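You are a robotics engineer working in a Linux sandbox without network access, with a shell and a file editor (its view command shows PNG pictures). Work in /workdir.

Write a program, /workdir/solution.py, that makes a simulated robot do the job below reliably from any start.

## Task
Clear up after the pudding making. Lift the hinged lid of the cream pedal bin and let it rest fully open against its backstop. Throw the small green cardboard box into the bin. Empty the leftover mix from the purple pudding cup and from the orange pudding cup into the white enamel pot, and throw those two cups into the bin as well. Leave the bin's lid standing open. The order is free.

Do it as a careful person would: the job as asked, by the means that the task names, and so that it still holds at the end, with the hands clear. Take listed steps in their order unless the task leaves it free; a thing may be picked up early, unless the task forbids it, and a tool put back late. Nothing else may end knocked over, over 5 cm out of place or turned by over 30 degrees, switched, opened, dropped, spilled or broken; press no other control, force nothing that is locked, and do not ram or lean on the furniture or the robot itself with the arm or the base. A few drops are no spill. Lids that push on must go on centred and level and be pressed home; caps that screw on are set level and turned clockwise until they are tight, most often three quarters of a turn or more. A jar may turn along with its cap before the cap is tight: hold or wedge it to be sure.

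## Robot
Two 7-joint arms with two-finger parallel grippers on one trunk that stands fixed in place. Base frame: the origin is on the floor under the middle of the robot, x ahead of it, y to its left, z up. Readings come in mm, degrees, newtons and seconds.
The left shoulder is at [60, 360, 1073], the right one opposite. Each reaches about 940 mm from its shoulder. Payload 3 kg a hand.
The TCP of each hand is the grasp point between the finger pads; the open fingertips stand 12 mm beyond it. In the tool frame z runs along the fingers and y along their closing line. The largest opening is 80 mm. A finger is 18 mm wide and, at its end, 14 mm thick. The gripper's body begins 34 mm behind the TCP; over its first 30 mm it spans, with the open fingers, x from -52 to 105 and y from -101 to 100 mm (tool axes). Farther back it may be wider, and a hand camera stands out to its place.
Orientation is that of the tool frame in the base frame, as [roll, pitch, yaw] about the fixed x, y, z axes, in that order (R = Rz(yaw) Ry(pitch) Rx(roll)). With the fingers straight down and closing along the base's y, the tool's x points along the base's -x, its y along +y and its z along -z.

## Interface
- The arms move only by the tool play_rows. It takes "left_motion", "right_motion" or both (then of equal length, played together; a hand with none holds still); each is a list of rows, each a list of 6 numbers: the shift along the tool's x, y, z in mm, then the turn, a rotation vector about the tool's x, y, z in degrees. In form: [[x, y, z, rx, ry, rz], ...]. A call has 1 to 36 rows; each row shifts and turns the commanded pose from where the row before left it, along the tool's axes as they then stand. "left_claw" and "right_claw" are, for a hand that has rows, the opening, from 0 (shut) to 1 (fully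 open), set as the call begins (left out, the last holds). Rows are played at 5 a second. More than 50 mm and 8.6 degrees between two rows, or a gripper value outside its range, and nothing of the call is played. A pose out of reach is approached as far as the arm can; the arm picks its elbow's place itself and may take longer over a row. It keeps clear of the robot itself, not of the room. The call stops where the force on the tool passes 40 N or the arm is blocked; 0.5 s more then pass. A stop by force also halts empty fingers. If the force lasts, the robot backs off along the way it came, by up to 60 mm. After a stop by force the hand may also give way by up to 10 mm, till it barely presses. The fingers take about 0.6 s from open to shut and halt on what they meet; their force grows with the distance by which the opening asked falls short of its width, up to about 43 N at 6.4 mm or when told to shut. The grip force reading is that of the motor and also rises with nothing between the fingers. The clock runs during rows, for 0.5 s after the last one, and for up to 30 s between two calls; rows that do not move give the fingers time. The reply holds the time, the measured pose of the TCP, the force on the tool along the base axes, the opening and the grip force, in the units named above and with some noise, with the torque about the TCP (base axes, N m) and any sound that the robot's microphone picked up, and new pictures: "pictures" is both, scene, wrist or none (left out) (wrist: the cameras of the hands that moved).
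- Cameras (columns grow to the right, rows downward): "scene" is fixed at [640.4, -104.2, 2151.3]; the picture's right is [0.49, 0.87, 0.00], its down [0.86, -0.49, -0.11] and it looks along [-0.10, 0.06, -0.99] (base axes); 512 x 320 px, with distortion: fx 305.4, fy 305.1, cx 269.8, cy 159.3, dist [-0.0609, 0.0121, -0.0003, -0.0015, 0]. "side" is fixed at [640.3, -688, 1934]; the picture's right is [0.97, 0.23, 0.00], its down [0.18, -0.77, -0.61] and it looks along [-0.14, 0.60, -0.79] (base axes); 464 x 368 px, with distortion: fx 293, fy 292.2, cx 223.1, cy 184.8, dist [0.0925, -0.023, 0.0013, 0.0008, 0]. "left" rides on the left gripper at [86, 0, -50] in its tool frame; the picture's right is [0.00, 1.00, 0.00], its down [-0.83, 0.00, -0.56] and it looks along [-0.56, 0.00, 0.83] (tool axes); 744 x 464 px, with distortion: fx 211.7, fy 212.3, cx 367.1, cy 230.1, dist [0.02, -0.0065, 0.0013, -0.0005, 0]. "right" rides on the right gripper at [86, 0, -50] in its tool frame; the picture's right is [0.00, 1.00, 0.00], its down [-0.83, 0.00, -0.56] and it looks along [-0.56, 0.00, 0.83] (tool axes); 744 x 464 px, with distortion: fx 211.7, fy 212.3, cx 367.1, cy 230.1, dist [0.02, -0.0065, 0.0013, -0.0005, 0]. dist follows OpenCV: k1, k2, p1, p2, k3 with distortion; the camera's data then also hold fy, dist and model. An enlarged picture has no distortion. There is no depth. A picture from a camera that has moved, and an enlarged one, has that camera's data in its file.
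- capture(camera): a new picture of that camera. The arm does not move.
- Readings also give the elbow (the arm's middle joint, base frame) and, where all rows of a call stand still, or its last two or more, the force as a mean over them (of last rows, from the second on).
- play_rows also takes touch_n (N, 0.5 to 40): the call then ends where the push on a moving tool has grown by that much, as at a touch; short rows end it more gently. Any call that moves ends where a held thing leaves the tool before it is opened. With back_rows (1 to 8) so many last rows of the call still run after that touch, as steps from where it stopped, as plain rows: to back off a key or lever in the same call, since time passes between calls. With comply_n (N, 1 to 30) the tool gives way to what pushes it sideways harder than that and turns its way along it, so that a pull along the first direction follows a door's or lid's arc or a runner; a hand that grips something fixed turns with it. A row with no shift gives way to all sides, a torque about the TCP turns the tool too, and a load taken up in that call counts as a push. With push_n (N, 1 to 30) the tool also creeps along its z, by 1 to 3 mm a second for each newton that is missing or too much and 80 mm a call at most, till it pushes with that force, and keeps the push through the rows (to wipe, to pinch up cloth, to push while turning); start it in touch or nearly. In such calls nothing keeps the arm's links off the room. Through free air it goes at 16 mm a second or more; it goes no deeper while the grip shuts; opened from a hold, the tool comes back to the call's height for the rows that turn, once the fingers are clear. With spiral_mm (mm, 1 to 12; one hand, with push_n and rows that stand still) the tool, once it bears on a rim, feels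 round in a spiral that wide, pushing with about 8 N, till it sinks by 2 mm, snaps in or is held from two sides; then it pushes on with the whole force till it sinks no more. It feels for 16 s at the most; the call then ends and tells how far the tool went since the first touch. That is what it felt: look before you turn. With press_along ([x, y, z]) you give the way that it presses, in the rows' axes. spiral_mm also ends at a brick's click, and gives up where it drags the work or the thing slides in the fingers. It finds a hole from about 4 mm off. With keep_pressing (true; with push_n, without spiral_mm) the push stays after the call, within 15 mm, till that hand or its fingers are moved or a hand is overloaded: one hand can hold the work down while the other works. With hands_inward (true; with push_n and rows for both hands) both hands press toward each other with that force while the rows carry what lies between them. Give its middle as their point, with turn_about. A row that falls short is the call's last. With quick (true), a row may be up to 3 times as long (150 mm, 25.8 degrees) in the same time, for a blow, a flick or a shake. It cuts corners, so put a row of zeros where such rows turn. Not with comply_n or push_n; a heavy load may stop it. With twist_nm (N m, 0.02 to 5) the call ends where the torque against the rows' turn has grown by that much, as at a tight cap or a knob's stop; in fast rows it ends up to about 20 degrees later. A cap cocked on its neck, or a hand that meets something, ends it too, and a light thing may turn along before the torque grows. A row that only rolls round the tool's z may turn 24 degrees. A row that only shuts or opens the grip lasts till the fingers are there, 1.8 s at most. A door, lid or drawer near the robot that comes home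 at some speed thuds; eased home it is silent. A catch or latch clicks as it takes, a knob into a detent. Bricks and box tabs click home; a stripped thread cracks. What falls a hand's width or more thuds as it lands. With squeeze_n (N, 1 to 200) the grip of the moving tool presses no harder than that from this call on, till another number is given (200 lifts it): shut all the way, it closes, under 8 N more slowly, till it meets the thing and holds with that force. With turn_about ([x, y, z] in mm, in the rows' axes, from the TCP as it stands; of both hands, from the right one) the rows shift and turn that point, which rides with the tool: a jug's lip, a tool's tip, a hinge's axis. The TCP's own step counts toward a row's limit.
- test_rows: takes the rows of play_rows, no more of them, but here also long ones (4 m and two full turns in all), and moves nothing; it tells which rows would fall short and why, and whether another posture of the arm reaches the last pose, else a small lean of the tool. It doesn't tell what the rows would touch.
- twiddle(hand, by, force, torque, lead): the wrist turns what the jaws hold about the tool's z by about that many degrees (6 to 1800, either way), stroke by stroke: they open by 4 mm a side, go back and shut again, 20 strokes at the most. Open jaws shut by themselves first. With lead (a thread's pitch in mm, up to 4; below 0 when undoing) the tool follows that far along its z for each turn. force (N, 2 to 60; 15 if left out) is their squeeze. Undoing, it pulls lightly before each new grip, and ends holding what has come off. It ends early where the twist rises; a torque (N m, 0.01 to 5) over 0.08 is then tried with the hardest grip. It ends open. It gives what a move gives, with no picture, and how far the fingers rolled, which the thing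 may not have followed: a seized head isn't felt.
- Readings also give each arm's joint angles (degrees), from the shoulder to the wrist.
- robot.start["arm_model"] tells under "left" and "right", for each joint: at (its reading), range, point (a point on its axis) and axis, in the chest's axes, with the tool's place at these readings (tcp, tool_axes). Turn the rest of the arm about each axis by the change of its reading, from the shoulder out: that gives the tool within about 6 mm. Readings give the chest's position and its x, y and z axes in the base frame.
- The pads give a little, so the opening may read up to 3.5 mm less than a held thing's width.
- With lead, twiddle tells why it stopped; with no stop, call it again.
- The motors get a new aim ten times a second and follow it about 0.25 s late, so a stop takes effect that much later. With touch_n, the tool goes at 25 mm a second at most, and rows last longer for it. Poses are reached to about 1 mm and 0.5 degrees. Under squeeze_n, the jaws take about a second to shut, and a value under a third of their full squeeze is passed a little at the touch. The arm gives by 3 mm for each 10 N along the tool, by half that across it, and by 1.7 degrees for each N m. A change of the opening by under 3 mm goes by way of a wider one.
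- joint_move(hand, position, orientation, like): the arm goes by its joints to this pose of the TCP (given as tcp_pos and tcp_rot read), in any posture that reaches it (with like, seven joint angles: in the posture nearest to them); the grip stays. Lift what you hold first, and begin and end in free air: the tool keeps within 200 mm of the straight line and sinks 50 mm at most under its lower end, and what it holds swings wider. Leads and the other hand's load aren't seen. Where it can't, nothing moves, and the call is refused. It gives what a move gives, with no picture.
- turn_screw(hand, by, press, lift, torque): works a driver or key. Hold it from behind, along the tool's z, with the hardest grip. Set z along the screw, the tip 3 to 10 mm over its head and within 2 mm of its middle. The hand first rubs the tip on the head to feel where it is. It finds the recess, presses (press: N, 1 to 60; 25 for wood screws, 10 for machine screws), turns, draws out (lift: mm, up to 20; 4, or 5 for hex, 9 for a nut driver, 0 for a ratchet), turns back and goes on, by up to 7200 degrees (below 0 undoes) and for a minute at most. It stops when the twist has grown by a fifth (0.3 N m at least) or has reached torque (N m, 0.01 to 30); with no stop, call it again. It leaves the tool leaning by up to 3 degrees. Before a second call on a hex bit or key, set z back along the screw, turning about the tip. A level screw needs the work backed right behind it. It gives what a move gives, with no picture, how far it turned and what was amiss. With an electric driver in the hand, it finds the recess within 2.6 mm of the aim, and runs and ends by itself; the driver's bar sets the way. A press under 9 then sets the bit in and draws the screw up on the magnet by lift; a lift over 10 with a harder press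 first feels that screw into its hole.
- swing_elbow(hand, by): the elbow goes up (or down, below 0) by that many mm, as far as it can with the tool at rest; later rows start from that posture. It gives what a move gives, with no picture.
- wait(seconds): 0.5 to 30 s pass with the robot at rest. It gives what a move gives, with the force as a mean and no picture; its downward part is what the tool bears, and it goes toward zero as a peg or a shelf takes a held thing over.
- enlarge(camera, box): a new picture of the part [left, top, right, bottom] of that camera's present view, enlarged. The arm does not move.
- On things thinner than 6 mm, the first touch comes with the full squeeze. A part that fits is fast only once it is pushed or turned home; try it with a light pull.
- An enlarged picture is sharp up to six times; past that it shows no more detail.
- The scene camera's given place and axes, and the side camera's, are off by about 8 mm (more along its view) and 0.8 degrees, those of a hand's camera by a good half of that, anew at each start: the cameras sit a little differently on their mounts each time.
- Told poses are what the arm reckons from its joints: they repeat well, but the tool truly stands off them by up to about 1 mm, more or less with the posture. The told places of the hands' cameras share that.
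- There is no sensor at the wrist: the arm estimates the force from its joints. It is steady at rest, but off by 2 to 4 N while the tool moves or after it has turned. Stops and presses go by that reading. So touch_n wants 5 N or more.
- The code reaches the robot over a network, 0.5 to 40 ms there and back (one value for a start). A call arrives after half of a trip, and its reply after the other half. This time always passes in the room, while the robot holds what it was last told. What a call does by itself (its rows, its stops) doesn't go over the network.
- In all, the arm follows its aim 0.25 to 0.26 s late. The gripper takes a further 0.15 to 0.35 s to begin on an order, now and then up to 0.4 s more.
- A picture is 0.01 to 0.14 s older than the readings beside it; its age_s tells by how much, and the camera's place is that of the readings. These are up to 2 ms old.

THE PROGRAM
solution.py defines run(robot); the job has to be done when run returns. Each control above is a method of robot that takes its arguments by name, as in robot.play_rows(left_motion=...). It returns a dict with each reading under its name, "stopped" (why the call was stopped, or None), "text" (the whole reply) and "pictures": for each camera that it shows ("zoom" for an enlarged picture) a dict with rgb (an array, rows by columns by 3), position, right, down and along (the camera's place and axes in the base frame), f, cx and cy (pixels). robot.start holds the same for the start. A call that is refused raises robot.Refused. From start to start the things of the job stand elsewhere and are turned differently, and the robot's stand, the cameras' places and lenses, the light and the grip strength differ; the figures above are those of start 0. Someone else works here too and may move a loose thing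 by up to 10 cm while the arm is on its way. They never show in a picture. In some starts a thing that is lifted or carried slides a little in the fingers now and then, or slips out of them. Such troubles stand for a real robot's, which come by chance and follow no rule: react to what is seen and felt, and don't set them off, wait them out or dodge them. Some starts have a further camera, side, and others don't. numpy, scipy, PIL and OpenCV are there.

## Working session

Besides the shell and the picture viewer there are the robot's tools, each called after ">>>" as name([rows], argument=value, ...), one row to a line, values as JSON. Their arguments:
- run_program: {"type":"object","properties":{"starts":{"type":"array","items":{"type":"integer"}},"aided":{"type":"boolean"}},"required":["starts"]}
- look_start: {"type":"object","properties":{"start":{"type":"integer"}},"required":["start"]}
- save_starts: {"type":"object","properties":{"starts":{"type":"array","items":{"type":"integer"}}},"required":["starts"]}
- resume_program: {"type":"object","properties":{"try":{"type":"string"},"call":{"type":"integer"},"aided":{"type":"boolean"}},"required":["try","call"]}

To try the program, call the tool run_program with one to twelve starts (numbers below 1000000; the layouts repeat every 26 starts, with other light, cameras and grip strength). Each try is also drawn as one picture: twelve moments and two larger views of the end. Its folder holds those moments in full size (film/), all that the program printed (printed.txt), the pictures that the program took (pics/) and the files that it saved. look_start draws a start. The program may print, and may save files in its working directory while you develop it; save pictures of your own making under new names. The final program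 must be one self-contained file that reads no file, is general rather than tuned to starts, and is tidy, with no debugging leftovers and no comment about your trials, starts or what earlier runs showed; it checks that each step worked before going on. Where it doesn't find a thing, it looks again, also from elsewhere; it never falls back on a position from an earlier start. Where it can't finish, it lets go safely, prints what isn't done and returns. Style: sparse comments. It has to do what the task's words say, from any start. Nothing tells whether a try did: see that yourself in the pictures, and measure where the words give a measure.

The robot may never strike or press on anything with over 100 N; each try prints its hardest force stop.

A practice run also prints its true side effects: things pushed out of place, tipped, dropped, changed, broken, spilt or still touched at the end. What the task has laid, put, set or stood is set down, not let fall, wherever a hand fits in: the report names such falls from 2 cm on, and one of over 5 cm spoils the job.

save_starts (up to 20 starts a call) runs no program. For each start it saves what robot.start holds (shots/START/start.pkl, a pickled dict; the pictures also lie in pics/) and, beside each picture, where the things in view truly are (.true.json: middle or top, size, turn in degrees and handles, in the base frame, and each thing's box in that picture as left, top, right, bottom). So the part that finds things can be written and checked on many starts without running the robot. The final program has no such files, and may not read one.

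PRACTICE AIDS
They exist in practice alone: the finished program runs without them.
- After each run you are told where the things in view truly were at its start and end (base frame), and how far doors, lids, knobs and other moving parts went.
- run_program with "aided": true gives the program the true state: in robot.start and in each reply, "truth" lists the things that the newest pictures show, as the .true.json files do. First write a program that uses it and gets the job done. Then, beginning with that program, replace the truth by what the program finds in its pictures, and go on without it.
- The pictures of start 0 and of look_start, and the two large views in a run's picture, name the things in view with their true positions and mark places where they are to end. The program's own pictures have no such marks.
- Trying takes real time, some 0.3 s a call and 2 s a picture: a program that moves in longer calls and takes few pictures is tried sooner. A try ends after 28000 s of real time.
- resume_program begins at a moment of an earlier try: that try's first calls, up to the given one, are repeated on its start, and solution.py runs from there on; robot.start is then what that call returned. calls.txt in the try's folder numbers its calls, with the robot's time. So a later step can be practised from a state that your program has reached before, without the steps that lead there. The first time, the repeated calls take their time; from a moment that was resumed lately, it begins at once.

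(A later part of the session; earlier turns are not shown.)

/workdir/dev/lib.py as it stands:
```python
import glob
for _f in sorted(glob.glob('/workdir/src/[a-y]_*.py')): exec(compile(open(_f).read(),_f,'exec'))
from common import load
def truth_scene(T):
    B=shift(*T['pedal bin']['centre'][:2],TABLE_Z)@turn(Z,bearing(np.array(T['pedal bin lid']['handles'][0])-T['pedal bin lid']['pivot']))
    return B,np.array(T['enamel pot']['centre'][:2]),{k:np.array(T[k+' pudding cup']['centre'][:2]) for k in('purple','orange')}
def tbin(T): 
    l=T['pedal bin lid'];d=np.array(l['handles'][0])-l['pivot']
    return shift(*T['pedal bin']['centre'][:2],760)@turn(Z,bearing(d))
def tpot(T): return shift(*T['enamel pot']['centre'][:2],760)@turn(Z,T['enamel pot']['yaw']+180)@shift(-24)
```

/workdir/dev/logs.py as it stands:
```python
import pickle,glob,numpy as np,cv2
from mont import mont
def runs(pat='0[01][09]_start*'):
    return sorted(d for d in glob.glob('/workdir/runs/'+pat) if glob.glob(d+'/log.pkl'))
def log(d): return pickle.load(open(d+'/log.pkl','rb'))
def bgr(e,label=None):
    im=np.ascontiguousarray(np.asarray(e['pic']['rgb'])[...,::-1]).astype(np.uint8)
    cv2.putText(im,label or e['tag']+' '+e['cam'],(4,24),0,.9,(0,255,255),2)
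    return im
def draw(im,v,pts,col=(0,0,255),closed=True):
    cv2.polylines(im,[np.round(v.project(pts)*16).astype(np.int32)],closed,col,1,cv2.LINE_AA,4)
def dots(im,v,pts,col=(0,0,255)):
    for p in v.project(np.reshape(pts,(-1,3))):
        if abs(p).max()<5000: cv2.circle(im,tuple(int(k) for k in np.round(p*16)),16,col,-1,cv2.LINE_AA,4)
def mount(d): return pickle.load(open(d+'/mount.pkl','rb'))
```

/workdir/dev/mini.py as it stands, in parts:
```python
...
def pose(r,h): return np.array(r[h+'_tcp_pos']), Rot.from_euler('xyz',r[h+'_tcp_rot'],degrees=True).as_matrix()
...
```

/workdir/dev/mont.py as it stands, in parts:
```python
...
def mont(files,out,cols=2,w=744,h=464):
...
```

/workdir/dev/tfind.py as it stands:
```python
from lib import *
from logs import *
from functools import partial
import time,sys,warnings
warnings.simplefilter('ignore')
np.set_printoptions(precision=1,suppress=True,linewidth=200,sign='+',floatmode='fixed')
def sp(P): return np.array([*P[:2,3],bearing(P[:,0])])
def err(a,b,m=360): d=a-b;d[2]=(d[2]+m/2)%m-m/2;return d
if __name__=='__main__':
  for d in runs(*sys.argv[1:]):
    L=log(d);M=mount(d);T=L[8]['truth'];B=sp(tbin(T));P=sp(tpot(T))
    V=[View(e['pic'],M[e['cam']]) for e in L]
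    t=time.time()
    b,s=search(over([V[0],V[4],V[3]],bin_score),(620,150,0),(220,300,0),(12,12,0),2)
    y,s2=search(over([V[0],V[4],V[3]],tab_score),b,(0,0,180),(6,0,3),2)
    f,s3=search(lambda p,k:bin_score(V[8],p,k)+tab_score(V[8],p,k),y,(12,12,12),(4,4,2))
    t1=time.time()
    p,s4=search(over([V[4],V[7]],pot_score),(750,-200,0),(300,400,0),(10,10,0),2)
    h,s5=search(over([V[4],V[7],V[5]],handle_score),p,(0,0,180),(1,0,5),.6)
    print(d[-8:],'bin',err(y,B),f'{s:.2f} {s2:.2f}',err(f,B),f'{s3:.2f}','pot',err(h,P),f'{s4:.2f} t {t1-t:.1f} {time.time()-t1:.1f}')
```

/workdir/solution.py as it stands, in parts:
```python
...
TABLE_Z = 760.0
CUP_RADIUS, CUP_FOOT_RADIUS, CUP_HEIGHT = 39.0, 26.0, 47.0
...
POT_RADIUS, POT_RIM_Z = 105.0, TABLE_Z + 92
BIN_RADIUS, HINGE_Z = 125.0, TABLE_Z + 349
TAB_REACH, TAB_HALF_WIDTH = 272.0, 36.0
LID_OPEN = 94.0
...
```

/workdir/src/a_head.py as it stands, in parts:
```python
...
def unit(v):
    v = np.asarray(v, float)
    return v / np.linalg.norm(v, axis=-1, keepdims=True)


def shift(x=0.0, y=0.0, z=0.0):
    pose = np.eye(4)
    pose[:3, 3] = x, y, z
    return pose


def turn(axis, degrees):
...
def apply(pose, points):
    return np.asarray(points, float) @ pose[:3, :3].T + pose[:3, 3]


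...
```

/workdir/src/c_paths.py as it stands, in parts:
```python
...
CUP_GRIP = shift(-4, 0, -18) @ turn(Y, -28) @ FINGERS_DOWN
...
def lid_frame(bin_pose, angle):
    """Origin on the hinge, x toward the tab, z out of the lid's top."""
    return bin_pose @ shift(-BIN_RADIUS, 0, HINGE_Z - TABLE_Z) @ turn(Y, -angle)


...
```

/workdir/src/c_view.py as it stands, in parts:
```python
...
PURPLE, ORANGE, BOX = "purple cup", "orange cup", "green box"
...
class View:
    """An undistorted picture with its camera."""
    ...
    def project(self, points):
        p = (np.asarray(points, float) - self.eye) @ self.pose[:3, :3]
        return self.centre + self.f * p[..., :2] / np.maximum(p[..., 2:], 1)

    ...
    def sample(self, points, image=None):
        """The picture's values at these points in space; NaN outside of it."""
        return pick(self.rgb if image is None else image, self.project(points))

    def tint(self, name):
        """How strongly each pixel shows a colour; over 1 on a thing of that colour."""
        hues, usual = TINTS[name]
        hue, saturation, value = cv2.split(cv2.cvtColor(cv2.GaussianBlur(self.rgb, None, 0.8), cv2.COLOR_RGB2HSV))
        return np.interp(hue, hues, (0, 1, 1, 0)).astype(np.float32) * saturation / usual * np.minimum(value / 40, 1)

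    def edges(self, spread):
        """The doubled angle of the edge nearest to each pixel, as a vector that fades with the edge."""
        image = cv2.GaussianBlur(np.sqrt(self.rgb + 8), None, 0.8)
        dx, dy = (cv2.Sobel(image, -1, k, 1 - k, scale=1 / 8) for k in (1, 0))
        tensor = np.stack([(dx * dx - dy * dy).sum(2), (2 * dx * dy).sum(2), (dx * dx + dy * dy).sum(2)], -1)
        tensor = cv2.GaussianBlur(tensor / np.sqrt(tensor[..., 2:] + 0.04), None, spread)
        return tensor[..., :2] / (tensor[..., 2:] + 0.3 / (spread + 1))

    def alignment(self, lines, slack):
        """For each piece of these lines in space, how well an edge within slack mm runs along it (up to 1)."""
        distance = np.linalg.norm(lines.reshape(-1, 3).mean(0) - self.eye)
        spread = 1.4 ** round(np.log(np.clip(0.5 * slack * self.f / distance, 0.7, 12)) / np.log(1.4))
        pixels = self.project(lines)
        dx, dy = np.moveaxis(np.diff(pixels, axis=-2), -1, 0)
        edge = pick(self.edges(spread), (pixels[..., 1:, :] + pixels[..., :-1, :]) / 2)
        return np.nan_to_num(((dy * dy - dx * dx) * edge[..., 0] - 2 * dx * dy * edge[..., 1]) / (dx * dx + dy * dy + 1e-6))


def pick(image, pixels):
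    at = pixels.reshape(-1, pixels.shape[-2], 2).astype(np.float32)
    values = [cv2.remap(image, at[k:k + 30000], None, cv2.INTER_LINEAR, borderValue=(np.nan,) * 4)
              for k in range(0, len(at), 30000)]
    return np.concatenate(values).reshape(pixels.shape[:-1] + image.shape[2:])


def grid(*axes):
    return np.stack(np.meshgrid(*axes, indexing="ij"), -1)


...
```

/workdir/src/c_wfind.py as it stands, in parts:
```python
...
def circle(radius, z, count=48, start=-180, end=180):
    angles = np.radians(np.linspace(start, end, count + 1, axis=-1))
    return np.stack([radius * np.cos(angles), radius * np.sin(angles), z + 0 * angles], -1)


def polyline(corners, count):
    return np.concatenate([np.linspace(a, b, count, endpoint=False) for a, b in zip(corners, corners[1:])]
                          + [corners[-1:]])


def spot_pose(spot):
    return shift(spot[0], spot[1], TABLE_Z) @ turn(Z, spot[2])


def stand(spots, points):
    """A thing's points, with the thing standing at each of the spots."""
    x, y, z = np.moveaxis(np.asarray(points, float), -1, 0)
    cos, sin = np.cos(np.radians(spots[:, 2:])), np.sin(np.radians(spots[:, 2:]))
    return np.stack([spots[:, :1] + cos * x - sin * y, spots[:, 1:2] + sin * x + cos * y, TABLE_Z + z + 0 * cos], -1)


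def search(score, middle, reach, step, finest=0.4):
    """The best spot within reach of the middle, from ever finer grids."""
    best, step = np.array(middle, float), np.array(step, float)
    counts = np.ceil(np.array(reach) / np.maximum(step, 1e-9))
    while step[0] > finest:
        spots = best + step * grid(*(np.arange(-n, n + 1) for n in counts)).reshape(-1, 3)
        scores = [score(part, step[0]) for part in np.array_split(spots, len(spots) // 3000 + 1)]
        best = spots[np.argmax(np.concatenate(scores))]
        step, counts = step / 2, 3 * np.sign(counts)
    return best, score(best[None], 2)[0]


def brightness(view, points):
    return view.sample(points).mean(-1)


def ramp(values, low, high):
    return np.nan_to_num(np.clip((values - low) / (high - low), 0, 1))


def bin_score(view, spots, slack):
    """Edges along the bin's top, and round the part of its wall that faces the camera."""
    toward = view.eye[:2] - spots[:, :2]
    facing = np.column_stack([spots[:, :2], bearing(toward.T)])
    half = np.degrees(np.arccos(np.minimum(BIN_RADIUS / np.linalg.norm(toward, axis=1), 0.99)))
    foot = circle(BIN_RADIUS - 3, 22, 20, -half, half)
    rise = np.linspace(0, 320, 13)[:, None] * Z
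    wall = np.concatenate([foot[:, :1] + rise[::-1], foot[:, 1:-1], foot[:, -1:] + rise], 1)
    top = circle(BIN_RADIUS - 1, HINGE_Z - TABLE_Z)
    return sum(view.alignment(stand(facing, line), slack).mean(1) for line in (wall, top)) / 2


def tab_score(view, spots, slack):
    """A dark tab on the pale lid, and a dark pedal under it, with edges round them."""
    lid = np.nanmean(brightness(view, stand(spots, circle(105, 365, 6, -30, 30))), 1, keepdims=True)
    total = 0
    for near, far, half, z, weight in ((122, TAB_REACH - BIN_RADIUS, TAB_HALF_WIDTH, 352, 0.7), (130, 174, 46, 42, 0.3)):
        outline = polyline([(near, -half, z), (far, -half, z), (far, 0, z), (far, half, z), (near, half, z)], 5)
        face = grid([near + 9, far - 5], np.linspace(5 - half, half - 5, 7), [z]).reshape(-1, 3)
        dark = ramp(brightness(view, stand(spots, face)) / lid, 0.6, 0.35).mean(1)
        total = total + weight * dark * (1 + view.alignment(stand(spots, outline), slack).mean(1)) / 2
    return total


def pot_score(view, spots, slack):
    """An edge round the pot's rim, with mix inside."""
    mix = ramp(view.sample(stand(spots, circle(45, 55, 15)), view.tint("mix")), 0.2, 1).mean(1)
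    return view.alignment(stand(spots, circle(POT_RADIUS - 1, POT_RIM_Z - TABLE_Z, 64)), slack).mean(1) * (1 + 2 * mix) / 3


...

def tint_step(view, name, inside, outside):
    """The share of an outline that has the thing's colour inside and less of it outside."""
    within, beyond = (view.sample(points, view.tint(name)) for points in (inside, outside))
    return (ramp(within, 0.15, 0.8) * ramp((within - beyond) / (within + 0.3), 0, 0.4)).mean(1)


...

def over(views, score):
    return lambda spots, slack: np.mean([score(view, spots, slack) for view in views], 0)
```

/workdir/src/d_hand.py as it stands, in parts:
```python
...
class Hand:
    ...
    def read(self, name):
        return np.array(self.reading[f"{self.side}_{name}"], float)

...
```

View /tmp/a.png

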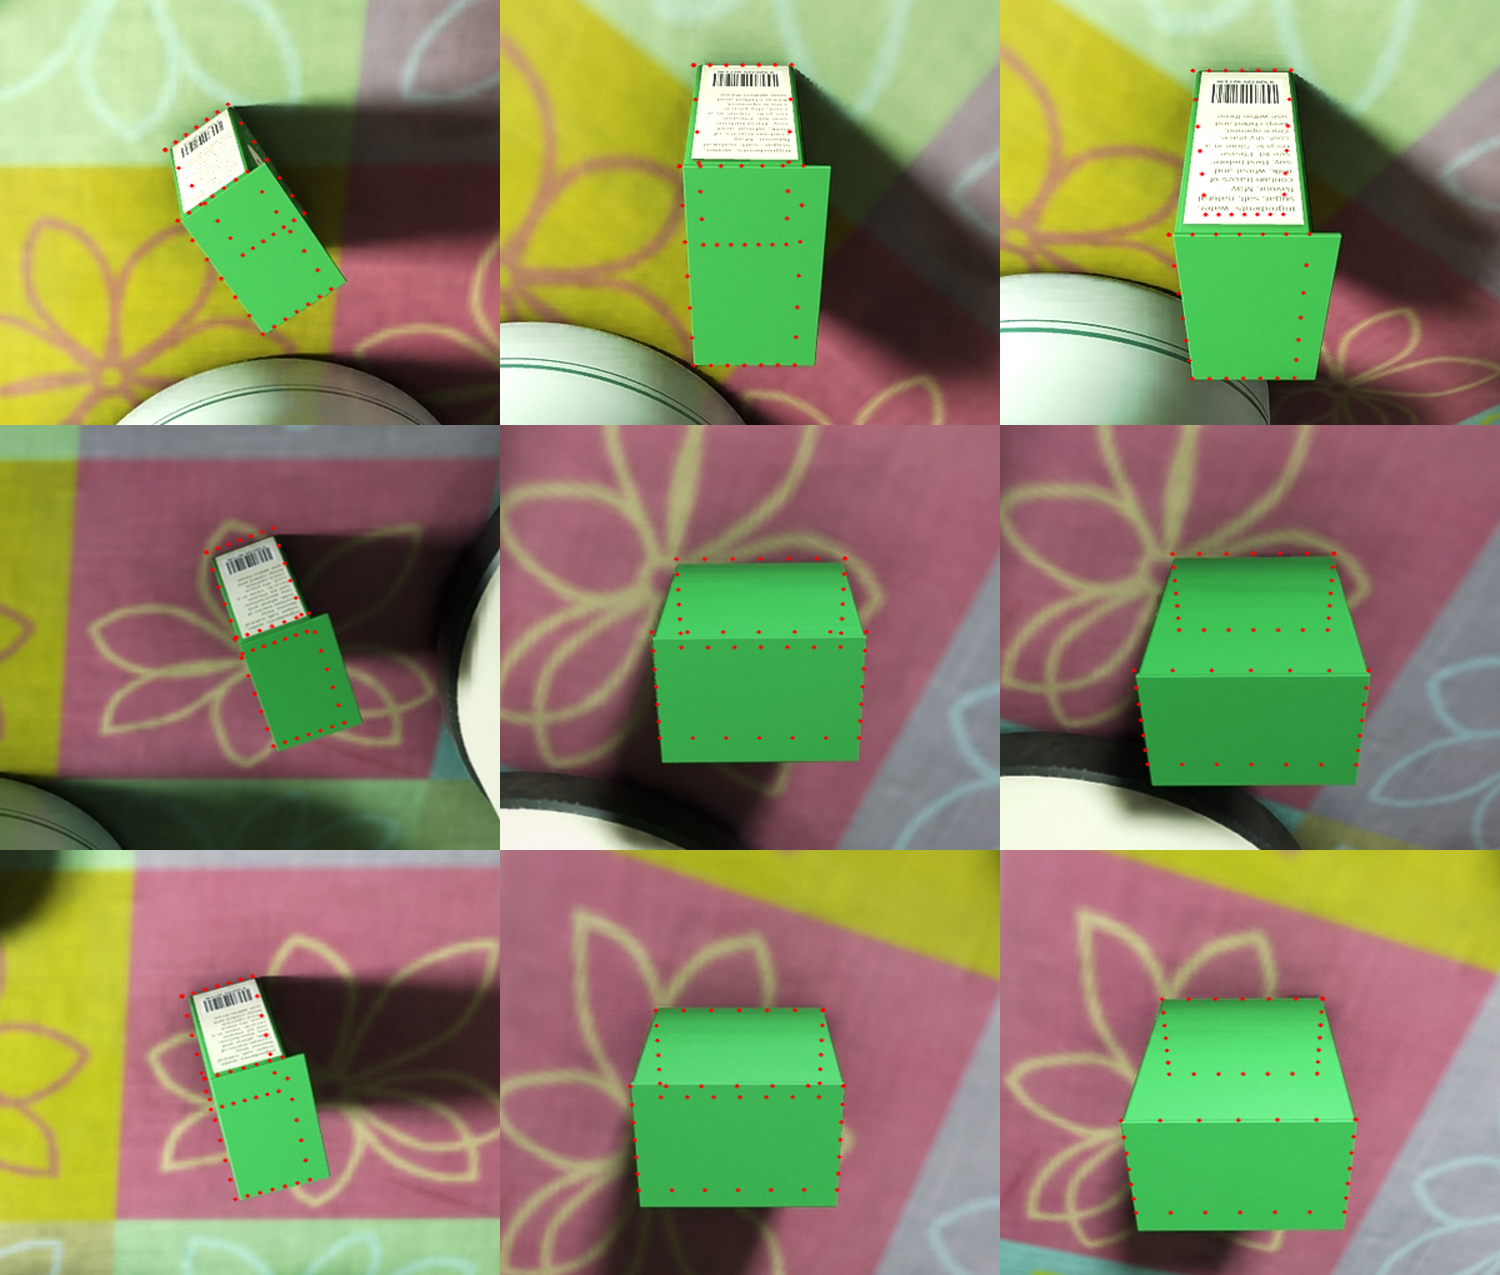

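```bash
cd /workdir && python3 - <<'EOF'
s=open('src/c_view.py').read()
a=s.index('    def alignment');b=s.index('def pick(')
s=s[:a]+'''    def scale(self, points):
        """Pixels to a mm round these points."""
        return self.f / max((np.reshape(points, (-1, 3)).mean(0) - self.eye) @ self.pose[:3, 2], 50)

    def alignment(self, pixels, slack):
        """For each piece of these lines, how well an edge within slack pixels runs along it (up to 1)."""
        spread = 1.4 ** round(np.log(np.clip(slack / 2, 0.7, 12)) / np.log(1.4))
        dx, dy = np.moveaxis(np.diff(pixels, axis=1), -1, 0)
        cos, sin = np.moveaxis(pick(self.edges(spread), (pixels[:, 1:] + pixels[:, :-1]) / 2), -1, 0)
        return np.nan_to_num(((dy * dy - dx * dx) * cos - 2 * dx * dy * sin) / (dx * dx + dy * dy + 1e-6))

    def trace(self, lines, slack):
        """How well edges within slack mm follow each of these lines in space."""
        return self.alignment(self.project(lines), slack * self.scale(lines)).mean(1)


'''+s[b:]
open('src/c_view.py','w').write(s)
s=open('src/c_wfind.py').read()
import re
s=s.replace('view.alignment(stand(facing, line), slack).mean(1)','view.trace(stand(facing, line), slack)')
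s=s.replace('view.alignment(stand(spots, outline), slack).mean(1)','view.trace(stand(spots, outline), slack)')
s=s.replace('view.alignment(stand(spots, circle(POT_RADIUS - 1, POT_RIM_Z - TABLE_Z, 64)), slack).mean(1)','view.trace(stand(spots, circle(POT_RADIUS - 1, POT_RIM_Z - TABLE_Z, 64)), slack)')
a=s.index('def tint_step');b=s.index('def over(')
s=s[:a]+'''def silhouette(pixels, count=56):
    """Evenly spaced points round the convex hull of each set of pixels."""
    farthest = (pixels @ circle(1, 0, 32)[:, :2].T).argmax(1)
    corners = np.take_along_axis(pixels, farthest[..., None], 1)
    corners[:, -1] = corners[:, 0]
    way = np.cumsum(np.linalg.norm(np.diff(corners, axis=1, prepend=corners[:, :1]), axis=2) + 1e-6, 1)
    rows = 2 * np.arange(len(pixels))[:, None]
    return np.stack([np.interp(rows + np.linspace(0.001, 1, count + 1), (rows + way / way[:, -1:]).ravel(), c.ravel())
                     for c in np.moveaxis(corners, -1, 0)], -1)


def thing_score(name, shape, view, spots, slack):
    """Edges round a convex thing's outline, with its colour inside and not outside."""
    points = stand(spots, shape)
    outline, scale = silhouette(view.project(points)), view.scale(points)
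    rim, middle = (outline[:, 1:] + outline[:, :-1]) / 2, outline.mean(1, keepdims=True)
    margin = scale * (0.7 * slack + np.resize([0.8, 2.4], rim.shape[1]))[:, None]
    outward = margin * unit(np.diff(outline, axis=1)[..., ::-1] * (1, -1) + 1e-9)
    within, beyond, core = (pick(view.tint(name), p) for p in (rim - outward, rim + outward, (4 * rim + middle) / 5))
    step = ramp(within, 0.15, 0.8) * ramp((within - beyond) / (within + 0.3), 0, 0.4)
    return ramp(ramp(core, 0.6, 1).mean(1), 0, 0.3) * (step + view.alignment(outline, slack * scale)).mean(1) / 2


'''+s[b:]
open('src/c_wfind.py','w').write(s)
EOF
cat > src/e_place.py <<'EOF'


# A way for a loose thing to rest on the table: its corners, and the height and the headings for a grip from above.
Rest = namedtuple("Rest", "shape grip_height headings")
CUP_SHAPE = np.vstack([circle(CUP_RADIUS - 0.3, CUP_HEIGHT, 32), circle(CUP_FOOT_RADIUS, 0, 16)]) - CUP_HEIGHT / 2 * Z
CUP_RESTS = [Rest(shape - shape[:, 2].min() * Z, height, headings) for shape, height, headings in (
    (CUP_SHAPE, 30, ()), (apply(turn(Y, 75), CUP_SHAPE), 29, (0, 180)), (-CUP_SHAPE, 30, range(0, 360, 30)))]
BOX_RESTS = [Rest(grid((-x / 2, x / 2), (-y / 2, y / 2), (0, z)).reshape(-1, 3), max(z - 12, 20), headings)
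             for (x, y, z), headings in (((56, 33, 75), (0, 90, 180, 270)), ((75, 32, 56), (0, 180)), ((75, 56, 32), (0, 180)))]
RESTS = {PURPLE: CUP_RESTS, ORANGE: CUP_RESTS, BOX: BOX_RESTS}
EOF
cd dev && cat > tfind2.py <<'EOF'
from tfind import *
N={PURPLE:'purple pudding cup',ORANGE:'orange pudding cup',BOX:'empty agar box'}
E={}
if __name__=='__main__':
  for d in runs(*sys.argv[1:]):
    L=log(d);M=mount(d);s=d[-8:];t=time.time()
    for i,e in enumerate(L):
        for n in N:
            T=(e['truth'] if i>8 else L[8]['truth'])[N[n]];tr=np.array([*T['centre'][:2],T['yaw'] if n==BOX else 0])
            if e['tag'].endswith(n) and e['tag'].split()[0] in('zoom','high','ready','low') and not (i>16 and 'zoom' in e['tag']): 
                v=View(e['pic'],M['right']);R=[search(over([v],partial(thing_score,n,r.shape)),tr+[11,17,13*(n==BOX)],(40,40,75 if n==BOX else 180*(j==1)),(8,8,25)) for j,r in enumerate(RESTS[n])]
                p,k=R[0]
                E.setdefault((n,e['tag'][:6]),[]).append([*err(p,tr,180),100*k,100*(k-R[1][1]),100*(k-R[2][1])])
    print(round(time.time()-t,1),end=' ')
  print()
  for k in sorted(E): a=np.array(E[k]);print(k,len(a),'mean',a.mean(0),'max',abs(a[:,:3]).max(0),'low scores',np.sort(a[:,3])[:3],a[:,4:].min(0))
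EOF
python3 tfind2.py
```

```text
2.6 2.7 3.1 3.0 3.3 3.0 3.2 3.4 2.9 3.0 3.1 3.1 3.0 3.4 
('green box', 'high g') 14 mean [ +0.4  +1.0  +0.4 +69.5 +29.4 +20.8] max [+7.0 +5.0 +5.2] low scores [+56.8 +56.9 +57.5] [+14.5  +7.5]
('green box', 'low gr') 14 mean [ +0.2  +1.4  +1.4 +66.1 +25.2 +22.6] max [+4.5 +5.5 +8.3] low scores [+49.5 +50.8 +52.9] [ +8.6 -14.8]
('green box', 'ready ') 14 mean [ +0.2  +1.1  +0.5 +65.8 +24.0 +17.4] max [+7.5 +5.5 +6.8] low scores [+47.4 +51.5 +52.1] [ +2.6 -13.3]
('green box', 'zoom g') 14 mean [ +1.5  +2.0  +0.1 +72.6 +26.4 +30.9] max [+6.0 +6.0 +2.6] low scores [+56.5 +58.8 +60.9] [ -1.3 +21.4]
('orange cup', 'high o') 14 mean [ +0.0  +0.2  +0.0 +93.4 +47.8 +37.6] max [+1.5 +2.0 +0.0] low scores [+91.1 +91.6 +92.7] [+37.9 +33.1]
('orange cup', 'low or') 14 mean [ -0.5  +0.4  +0.0 +70.1 +30.2 +28.6] max [+3.0 +2.5 +0.0] low scores [+47.1 +54.9 +57.7] [+7.4 +6.6]
('orange cup', 'ready ') 14 mean [ +0.0  -0.1  +0.0 +91.9 +49.8 +45.5] max [+1.5 +2.0 +0.0] low scores [+87.5 +89.2 +90.0] [+42.5 +37.3]
('orange cup', 'zoom o') 14 mean [ +0.2  +0.4  +0.0 +93.2 +34.9 +28.1] max [+1.5 +3.0 +0.0] low scores [+89.7 +91.3 +92.2] [+19.1 +18.6]
('purple cup', 'high p') 14 mean [ -0.1  +0.2  +0.0 +91.7 +40.3 +32.6] max [+1.5 +2.5 +0.0] low scores [+85.7 +88.6 +90.6] [+30.0 +21.7]
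('purple cup', 'low pu') 14 mean [ +0.0  +0.2  +0.0 +68.0 +20.9 +23.7] max [+1.5 +2.5 +0.0] low scores [+53.5 +54.1 +55.3] [+6.9 +6.2]
('purple cup', 'ready ') 14 mean [ -0.1  -0.0  +0.0 +89.6 +41.8 +37.9] max [+1.0 +2.5 +0.0] low scores [+73.2 +88.7 +88.9] [+23.4 +15.9]
('purple cup', 'zoom p') 14 mean [ +0.0  +1.2  +0.0 +91.8 +31.5 +12.3] max [+2.0 +3.5 +0.0] low scores [+80.3 +90.7 +91.0] [+14.0  +2.6]
```

```bash
cd /workdir/dev && cat > cal3.py <<'EOF'
from tfind2 import *
def edgepts(v,n,c):
    a=np.linspace(0,2*np.pi,90,endpoint=False);rs=np.arange(35.5,45,.1)
    P=c+np.stack([np.cos(a)[:,None]*rs,np.sin(a)[:,None]*rs,0*a[:,None]*rs],-1)
    t=v.sample(P,v.tint(n));g=t[:,:-6]-t[:,6:];k=np.nanargmax(np.nan_to_num(g),1)+3
    return P[np.arange(90),k]
def fit(v,n,c):
    c=np.array([*c[:2],807.])
    for _ in range(2):
        P=edgepts(v,n,c);p=least_squares(lambda p:np.linalg.norm(P[:,:2]-p[:2],axis=1)-p[2],[*c[:2],39],loss='cauchy',f_scale=.3).x;c[:2]=p[:2]
    return p
def evaluate(getM,pat=()):
  E={}
  for d in runs(*pat):
    L=log(d);M=getM(d,L)
    for i,e in enumerate(L):
        for n in (PURPLE,ORANGE):
            if e['tag'].endswith(n) and e['tag'].split()[0] in('zoom','high','ready','low') and not (i>16 and 'zoom' in e['tag']):
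                c=e['truth'][N[n]]['centre'];v=View(e['pic'],M);p=fit(v,n,c);dd=p[:2]-c[:2];rt=unit(v.pose[:2,0])
                E.setdefault(e['tag'][:4],[]).append([*dd,dd@rt,dd@[-rt[1],rt[0]],p[2]])
  for k in E: print(k,'mean',np.round(np.mean(E[k],0),2).tolist(),'sd',np.std(E[k],0).round(2).tolist())
if __name__=='__main__':
    evaluate(lambda d,L:mount(d)['right'])
EOF
python3 cal3.py
```

```text
zoom mean [-0.06, 0.9, 0.9, 0.06, 39.01] sd [1.0, 1.35, 1.35, 1.0, 0.25]
high mean [-0.19, 0.3, 0.5, -0.11, 38.63] sd [0.66, 1.15, 1.05, 0.72, 0.24]
read mean [-0.23, 0.02, 0.39, 0.21, 38.16] sd [0.67, 1.19, 1.1, 0.72, 0.28]
low  mean [-0.38, -0.3, 0.37, 0.74, 37.26] sd [0.83, 1.24, 1.15, 0.67, 0.49]
```

```bash
cd /workdir && cat > src/e_place.py <<'EOF'


def block(xs, ys, zs):
    return grid(xs, ys, zs).reshape(-1, 3)


def resting(shape, pose, grip_height, headings):
    points = apply(pose, shape - shape[:, 2].max() / 2 * Z)
    return Rest(points - points[:, 2].min() * Z, grip_height, headings)


# A way for a loose thing to rest on the table: its corners, and the height and headings for a grip from above.
Rest = namedtuple("Rest", "shape grip_height headings")
CUP_SHAPE = np.vstack([circle(CUP_RADIUS, CUP_HEIGHT - 3, 32), circle(CUP_FOOT_RADIUS, 0, 16)])
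BOX_SHAPE, FLAP_EDGE = block((-28, 28), (-15, 15), (0, 74)), block((-28, 28), [-20], [74])
CUP_RESTS = (Rest(CUP_SHAPE, 30, ()), resting(CUP_SHAPE, turn(Y, 75), 29, (0, 180)),
             resting(CUP_SHAPE, turn(Y, 180), 30, range(0, 360, 30)))
BOX_RESTS = (Rest(np.vstack([BOX_SHAPE, FLAP_EDGE]), 64, (0, 90, 180, 270)),
             resting(BOX_SHAPE, turn(Y, 90), 40, (0, 180)), resting(BOX_SHAPE, turn(X, 90), 20, (90, 270)))
RESTS = {PURPLE: CUP_RESTS, ORANGE: CUP_RESTS, BOX: BOX_RESTS}
EOF
cd dev && sed -i 's/75 if n==BOX/180 if n==BOX/' tfind2.py && python3 tfind2.py
```

```text
3.1 3.0 2.8 2.8 2.9 2.4 2.6 2.8 2.5 3.5 3.8 3.5 3.4 3.8 
('green box', 'high g') 14 mean [ -0.5  +1.5  -0.2 +73.2 +32.1 +26.7] max [+7.5 +7.5 +0.8] low scores [+65.5 +68.2 +69.1] [+20.7 +15.8]
('green box', 'low gr') 14 mean [ +0.5  +2.3  +1.6 +62.0 +22.8 +18.1] max [+9.5 +8.5 +8.0] low scores [+49.0 +51.7 +52.2] [ +6.5 -13.2]
('green box', 'ready ') 14 mean [ -0.4  +1.7  +0.0 +68.4 +25.0 +18.3] max [+7.5 +7.0 +2.3] low scores [+55.2 +57.5 +58.1] [+13.5  -6.3]
('green box', 'zoom g') 14 mean [ +1.2  +3.0  -0.2 +69.0 +24.2 +23.3] max [+9.0 +7.5 +2.9] low scores [+53.9 +54.2 +59.0] [-2.7 -0.1]
('orange cup', 'high o') 14 mean [ -0.1  +0.2  +0.0 +93.6 +48.9 +38.7] max [+2.0 +2.0 +0.0] low scores [+91.3 +91.8 +92.7] [+42.7 +33.5]
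('orange cup', 'low or') 14 mean [ -0.0  +0.1  +0.0 +91.3 +51.0 +52.5] max [+2.0 +2.0 +0.0] low scores [+87.1 +87.8 +89.5] [+44.9 +49.0]
('orange cup', 'ready ') 14 mean [ +0.0  +0.3  +0.0 +93.3 +50.2 +46.5] max [+1.5 +2.0 +0.0] low scores [+90.6 +91.8 +92.1] [+41.2 +41.0]
('orange cup', 'zoom o') 14 mean [ +0.6  +0.9  +0.0 +93.4 +35.8 +26.7] max [+2.5 +3.0 +0.0] low scores [+89.8 +91.4 +92.0] [+23.4 +17.0]
('purple cup', 'high p') 14 mean [ +0.1  +0.4  +0.0 +91.9 +39.6 +32.2] max [+1.5 +2.5 +0.0] low scores [+85.8 +89.2 +91.1] [+27.6 +20.1]
('purple cup', 'low pu') 14 mean [ +0.1  +0.2  +0.0 +91.6 +46.6 +49.2] max [+1.5 +2.5 +0.0] low scores [+87.7 +89.4 +90.2] [+37.2 +45.4]
('purple cup', 'ready ') 14 mean [ +0.2  +0.3  +0.0 +91.2 +42.0 +40.4] max [+1.5 +2.5 +0.0] low scores [+74.3 +91.4 +91.4] [+25.0 +19.9]
('purple cup', 'zoom p') 14 mean [ +0.6  +1.1  +0.0 +92.4 +30.9 +10.2] max [+2.0 +3.0 +0.0] low scores [+81.7 +92.2 +92.7] [+11.2  +0.1]
```

```bash
cd /workdir && python3 - <<'EOF'
s=open('src/c_wfind.py').read()
a=s.index('def search');b=s.index('def brightness')
s=s[:a]+'''def search(score, views, middle, reach, step):
    """The best spot within reach of the middle, and its score, from ever finer grids."""
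    def rate(spots, slack):
        parts = np.array_split(spots, len(spots) // 2000 + 1)
        return np.mean([np.concatenate([score(view, part, slack) for part in parts]) for view in views], 0)

    step = np.array(step, float)
    counts = np.ceil(np.array(reach) / np.maximum(step, 1))
    cells = block(*(np.arange(-n, n + 1) for n in counts))
    while True:
        cells = cells[np.argsort(-rate(middle + cells * step, max(step[0], 1)))[:10 * np.count_nonzero(counts)]]
        if step[0] < 1:
            best = middle + cells[0] * step
            return best, rate(best[None], 2)[0]
        around = block(*(np.arange(-n, n + 1) for n in np.sign(counts)))
        cells, step = np.unique((2 * cells[:, None] + around).reshape(-1, 3), axis=0), step / 2


'''+s[b:]
s=s[:s.index('\n\ndef over(')]
s=s.replace('def polyline','''def block(xs, ys, zs):
    return grid(xs, ys, zs).reshape(-1, 3)


def polyline''')
open('src/c_wfind.py','w').write(s)
s=open('src/e_place.py').read()
s=s.replace('''def block(xs, ys, zs):
    return grid(xs, ys, zs).reshape(-1, 3)


''','')
open('src/e_place.py','w').write(s)
EOF
cd dev && sed -i 's/search(over(\[v\],partial(thing_score,n,r.shape)),/search(partial(thing_score,n,r.shape),[v],/' tfind2.py && python3 tfind2.py | head -5
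```

```text
3.7 3.7 3.6 3.6 3.7 3.3 3.5 3.8 3.3 3.4 3.5 3.5 3.4 3.8 
('green box', 'high g') 14 mean [ +0.5  +0.3  -0.1 +79.4 +36.7 +30.9] max [+3.5 +3.0 +1.1] low scores [+70.2 +71.2 +73.2] [+24.6 +21.4]
('green box', 'low gr') 14 mean [ +1.4  +0.7  +0.2 +69.7 +28.1 +25.9] max [+4.5 +5.5 +3.6] low scores [+53.5 +54.7 +56.8] [+12.9 -13.6]
('green box', 'ready ') 14 mean [ +0.5  +0.5  +0.1 +74.8 +28.7 +24.4] max [+4.5 +3.0 +2.1] low scores [+61.2 +64.1 +64.6] [+17.1  -0.1]
('green box', 'zoom g') 14 mean [ +1.5  +1.4  -0.1 +79.9 +34.1 +32.3] max [+3.5 +3.5 +2.1] low scores [+67.8 +71.0 +72.8] [+18.2 +13.5]
```

```bash
cd /workdir && cat >> src/c_wfind.py <<'EOF'


def find_lid_angle(views, bin_pose):
    """The angle at which the lid's rim and tab best follow edges in the views, and how well."""
    angles = np.arange(0, LID_OPEN + 6, 0.25)
    rim = circle(BIN_RADIUS - 1, 0, 40, -130, 130) + BIN_RADIUS * X
    tab = polyline([(x, y * TAB_HALF_WIDTH, 2) for x, y in ((246, -1), (TAB_REACH, -1), (TAB_REACH, 1), (246, 1))], 6)
    scores = np.mean([view.trace(np.array([apply(lid_frame(bin_pose, angle), line) for angle in angles]), slack)
                      for view in views for line in (rim, tab) for slack in (2, 4)], 0)
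    return angles[np.argmax(scores)], scores.max()


def mouth_score(view, spots, slack):
    """The open bin's black mouth, with an edge round it."""
    height = HINGE_Z - TABLE_Z - 4
    inside, outside = (brightness(view, stand(spots, circle(BIN_RADIUS + k * (8 + slack), height))) for k in (-1.5, 1))
    dark = ramp(outside / (inside + 8), 1, 2).mean(1)
    return (dark + view.trace(stand(spots, circle(BIN_RADIUS - 1, height)), slack)) / 2
EOF
cd dev && cat > tfind3.py <<'EOF'
from tfind2 import *
for d in runs(*sys.argv[1:]):
    L=log(d);M=mount(d);T=L[8]['truth'];B=sp(tbin(T));P=sp(tpot(T))
    V=lambda i:View(L[i]['pic'],M[L[i]['cam']])
    f,s3=search(lambda v,p,k:(bin_score(v,p,k)+tab_score(v,p,k))/2,[V(8)],B+[5,-4,3],(12,12,12),(4,4,2))
    s=f'{d[-8:]} {err(f,B)} '+' '.join('%.1f %.2f'%find_lid_angle(v,spot_pose(f)) for v in([V(10)],[V(11)],[V(8)]))
    for i,e in enumerate(L):
        if e['tag']=='over bin': p,k=search(mouth_score,[V(i)],B+[15,-24,0],(120,120,0),(8,8,0));s+=f' b{err(p,B)[:2]}{k:.2f}'
        if e['tag']=='over pot': p,k=search(pot_score,[V(i)],P+[15,-24,0],(120,120,0),(8,8,0));s+=f' p{err(p,P)[:2]}{k:.2f}'
    for i in (12,):p,k=search(bin_score,[V(i)],B+[15,-24,0],(120,120,0),(8,8,0));s+=f' s{err(p,B)[:2]}{k:.2f}'
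    print(s)
EOF
python3 tfind3.py
```

```text
9_start1 [+0.0 +1.5 -0.2] 94.8 0.47 22.8 0.29 0.8 0.56 b[-1.5 -0.5]0.65 p[+0.5 -1.0]0.48 b[+0.0 -1.5]0.50 p[+1.0 -1.5]0.53 b[-1.0 -1.0]0.54 s[+1.5 +2.0]0.51
9_start4 [+0.0 -1.5 -0.8] 95.0 0.51 16.0 0.34 0.0 0.48 b[+0.0 +0.0]0.65 p[-1.5 +2.0]0.48 b[-1.0 -1.0]0.58 p[+1.0 +0.5]0.46 b[-0.5 -0.5]0.58 s[+3.5 +4.0]0.56
_start10 [+1.5 +0.0 +0.8] 95.0 0.47 0.2 0.36 0.0 0.43 b[+0.5 -0.5]0.65 p[+1.0 -0.5]0.53 b[-1.0 +0.5]0.64 p[-0.5 -2.0]0.51 b[+1.0 -1.5]0.64 s[-0.5 +3.0]0.49
_start11 [+0.0 +0.0 +0.5] 94.8 0.55 0.0 0.37 0.0 0.47 b[-1.0 -0.5]0.78 p[-1.0 -1.5]0.48 b[-0.5 -1.0]0.57 p[-2.0 -1.5]0.52 b[-1.0 -0.5]0.59 s[-1.5 -1.5]0.44
_start16 [-1.0 -0.5 +0.0] 94.8 0.57 0.2 0.28 0.0 0.50 b[+0.5 +1.0]0.75 p[-2.0 +1.5]0.45 b[-0.5 +1.0]0.55 p[-1.5 +2.0]0.49 b[-2.0 -1.5]0.54 s[-1.5 +0.0]0.45
_start18 [+0.0 +0.5 -0.5] 94.8 0.47 1.8 0.22 0.8 0.57 b[+3.5 +4.0]0.60 p[-2.5 -0.5]0.58 b[-1.0 -0.5]0.69 p[+0.0 -1.5]0.56 b[-1.0 -1.0]0.68 s[+1.0 +2.5]0.46
0_start2 [-1.5 +1.0 -0.2] 94.8 0.47 0.0 0.39 0.8 0.53 b[+0.5 +0.0]0.62 p[-0.5 +2.0]0.45 b[+1.0 +1.5]0.62 p[-2.0 +0.5]0.47 b[+1.0 +0.0]0.61 s[+1.5 +2.0]0.45
_start20 [+0.0 +1.5 +0.0] 94.5 0.52 1.0 0.40 0.5 0.53 b[+6.0 +0.0]0.68 p[-0.5 -2.0]0.50 b[-2.0 -2.0]0.59 p[-1.0 -1.5]0.50 b[-1.5 -2.5]0.61 s[+0.0 +2.0]0.50
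_start23 [+1.0 -1.5 +0.2] 94.8 0.58 0.0 0.40 0.0 0.48 b[+3.0 +2.5]0.53 p[+0.0 +1.5]0.47 b[-0.5 +1.0]0.57 p[+0.0 +0.0]0.51 b[-2.0 -0.5]0.56 s[+2.5 +2.5]0.58
0_start3 [+0.5 +0.0 -0.2] 94.5 0.53 1.8 0.28 0.8 0.58 b[-1.5 -1.0]0.67 p[-1.0 +0.0]0.45 b[+0.5 -0.5]0.70 p[-1.5 +0.0]0.50 b[+0.5 -1.0]0.69 s[+1.5 +1.0]0.46
0_start5 [+0.0 +0.0 -0.2] 95.0 0.57 0.8 0.34 0.2 0.46 b[+0.5 -3.0]0.60 p[+2.0 -4.5]0.48 b[+0.5 -3.0]0.55 p[+2.0 -3.5]0.52 b[+0.0 -3.0]0.54 s[+6.0 +0.0]0.57
0_start6 [-0.5 +2.0 +0.0] 94.5 0.54 28.0 0.29 0.8 0.59 b[+4.0 +2.0]0.77 p[-0.5 +0.0]0.52 b[+0.0 -0.5]0.56 p[-0.5 -1.0]0.50 b[+0.0 -1.5]0.56 s[+2.0 +5.0]0.54
0_start7 [+1.0 -2.0 +0.0] 94.2 0.57 0.5 0.29 0.0 0.50 b[+4.5 +0.5]0.64 p[-3.5 -0.5]0.51 b[-4.0 -0.5]0.56 p[-4.5 -0.5]0.52 b[-1.5 -6.0]0.54 s[-1.5 -3.5]0.45
0_start8 [+0.0 -0.5 -0.5] 93.8 0.46 0.0 0.26 0.2 0.51 b[+4.0 +4.5]0.66 p[-1.0 +4.0]0.54 b[-1.0 +1.0]0.64 p[-2.0 +2.5]0.50 b[-1.5 +1.5]0.63 s[+0.5 +5.0]0.50
```

```bash
cd /workdir/dev && python3 -c "
from tfind2 import *
ims=[]
for d in runs():
    L=log(d)
    for e in L:
      if e['tag']=='in bin':
        a=cv2.GaussianBlur(e['pic']['rgb'].astype(np.float32),None,1.5)[:,140:604];ims.append(np.clip(a*4,0,255).astype(np.uint8)[...,::-1])
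mont(ims,'/tmp/a.png',9,210,210)
"
```

```text
(no output)
```

View /tmp/a.png

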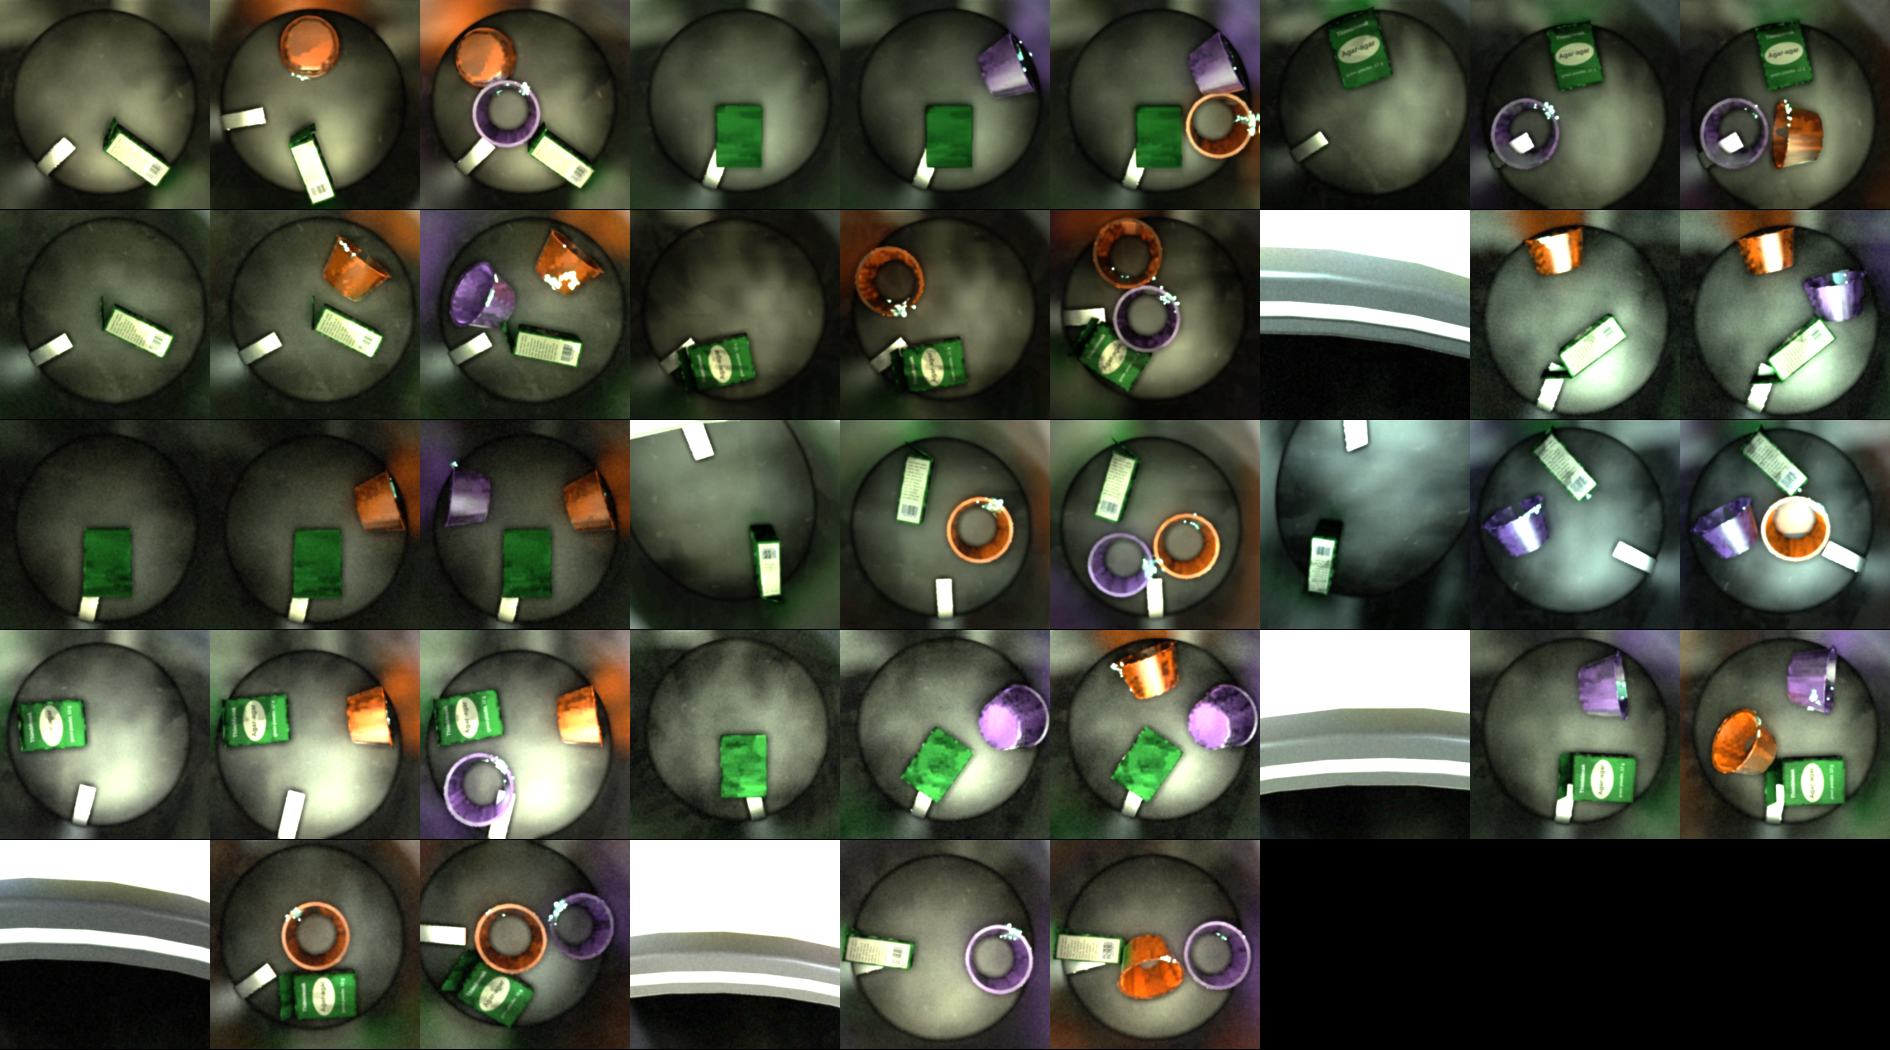

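```bash
cd /workdir && cat >> src/c_wfind.py <<'EOF'


def patches(view, name):
    """Places on the table that show a thing's colour, the largest first."""
    plane = grid(np.arange(200, 1000, 4), np.arange(-800, 800, 4), [TABLE_Z + 45])[:, :, 0]
    density = cv2.GaussianBlur(ramp(view.sample(plane, view.tint(name)), 0.9, 1.3), None, 6)
    peaks = (density == cv2.dilate(density, np.ones((21, 21)))) & (density > 0.03)
    return plane[peaks][np.argsort(-density[peaks])][:8]


def bare_share(view, name, rim):
    """The share of a held cup's opening that shows the cup's own colour."""
    disc = np.vstack([circle(radius, 0, 2 * radius) for radius in range(3, 31, 3)])
    return ramp(view.sample(apply(rim, disc), view.tint(name)), 0.5, 1).mean()
EOF
cd dev && cat > tfind4.py <<'EOF'
from tfind2 import *
for d in runs(*sys.argv[1:]):
    L=log(d);M=mount(d);T=L[8]['truth'];B=sp(tbin(T));s=d[-8:]
    V=lambda i:View(L[i]['pic'],M[L[i]['cam']])
    cam=shift(86,0,-50);cam[:3,:3]=np.array([[0,1,0],[-.8275,0,-.5615],[-.5615,0,.8275]]).T
    for i,e in enumerate(L):
        w=e['tag'].split(' ',1)
        if w[0] in('held','emptied') and 'cup' in w[1]: v=V(i);s+=f" {w[0][0]}{bare_share(v,w[1],v.told@np.linalg.inv(cam)@np.linalg.inv(CUP_GRIP)):.2f}"
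    for i in (12,):
      v=V(i)
      for n in N:
        s+=' |'+n[0]
        for p in patches(v,n):
            f,k=search(partial(thing_score,n,RESTS[n][0].shape),[v],(*p[:2],0),(32,32,180*(n==BOX)),(8,8,24))
            good=np.linalg.norm(f[:2]-L[i]['truth'][N[n]]['centre'][:2])<8
            s+=f" {'*'*int(good)}{100*k:.0f}"
    s+=' bin'
    for i,e in enumerate(L):
        if e['tag']=='in bin':
            v=V(i);v.rgb=cv2.GaussianBlur(v.rgb,None,1.5)*4;P=block(np.arange(-120,121,2),np.arange(-120,121,2),[0]);P=P[np.linalg.norm(P,axis=1)<112]+[*B[:2],810]
            s+=' '+'/'.join(str(int(4*(v.sample(P,v.tint(n))>1).sum())) for n in N)
    print(s)
EOF
python3 tfind4.py
```

```text
9_start1 h0.67 e0.92 h0.66 e0.90 |p 40 *86 |o *88 27 42 28 35 21 9 37 |g *66 3 bin 0/0/56 0/4152/68 1612/4008/72
9_start4 h0.59 e0.85 h0.62 e0.99 |p *92 |o 25 *78 |g *63 bin 0/0/4248 2116/0/4276 1924/3172/4196
_start10 h0.64 e0.81 h0.65 e0.86 |p 21 *91 |o *87 16 30 11 4 |g *66 26 bin 0/0/2480 1360/0/2528 1412/2912/2496
_start11 h0.65 e0.82 h0.64 e0.81 |p 46 *93 |o *91 8 30 25 |g *66 37 6 bin 0/0/132 0/3264/52 3608/3048/212
_start16 h0.59 e0.90 h0.58 e0.82 |p 50 *89 |o *86 28 39 26 29 14 33 36 |g *62 39 bin 0/0/1376 0/4652/1336 1232/4076/172
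_start18 h0.64 e0.78 h0.61 e0.79 |p 49 *92 |o *89 9 |g *76 bin 0/0/0 0/2252/392 2396/2392/428
0_start2 h0.60 e0.74 h0.61 e0.85 |p *92 |o *77 15 10 |g *83 bin 0/0/4172 0/3584/4184 2100/3504/4156
_start20 h0.60 e0.97 h0.59 e0.83 |p 50 *92 |o *94 |g *89 37 bin 0/0/600 0/3324/276 2892/3500/360
_start23 h0.66 e0.88 h0.64 e0.97 |p 45 *90 22 |o *92 |g *69 bin 0/0/520 2432/0/232 2528/2248/256
0_start3 h0.64 e0.96 h0.63 e0.91 |p 48 *92 |o *91 24 21 34 34 |g *69 bin 0/0/2708 0/3108/2788 2724/3172/2688
0_start5 h0.60 e0.78 h0.60 e0.91 |p *80 |o *91 14 41 6 26 |g *84 bin 0/0/4376 4400/0/4288 4336/2980/4284
0_start6 h0.62 e0.86 h0.62 e1.00 |p 47 *93 |o *91 20 2 |g *85 bin 0/0/0 2836/0/3176 2800/4568/3112
0_start7 h0.61 e0.97 h0.60 e0.85 |p 53 *91 |o *92 23 11 13 |g *85 bin 0/0/0 0/3260/3136 2948/3384/2648
0_start8 h0.51 e0.76 h0.49 e0.94 |p *91 |o *84 34 24 42 |g *65 bin 0/0/0 2420/0/100 2304/4148/20
```

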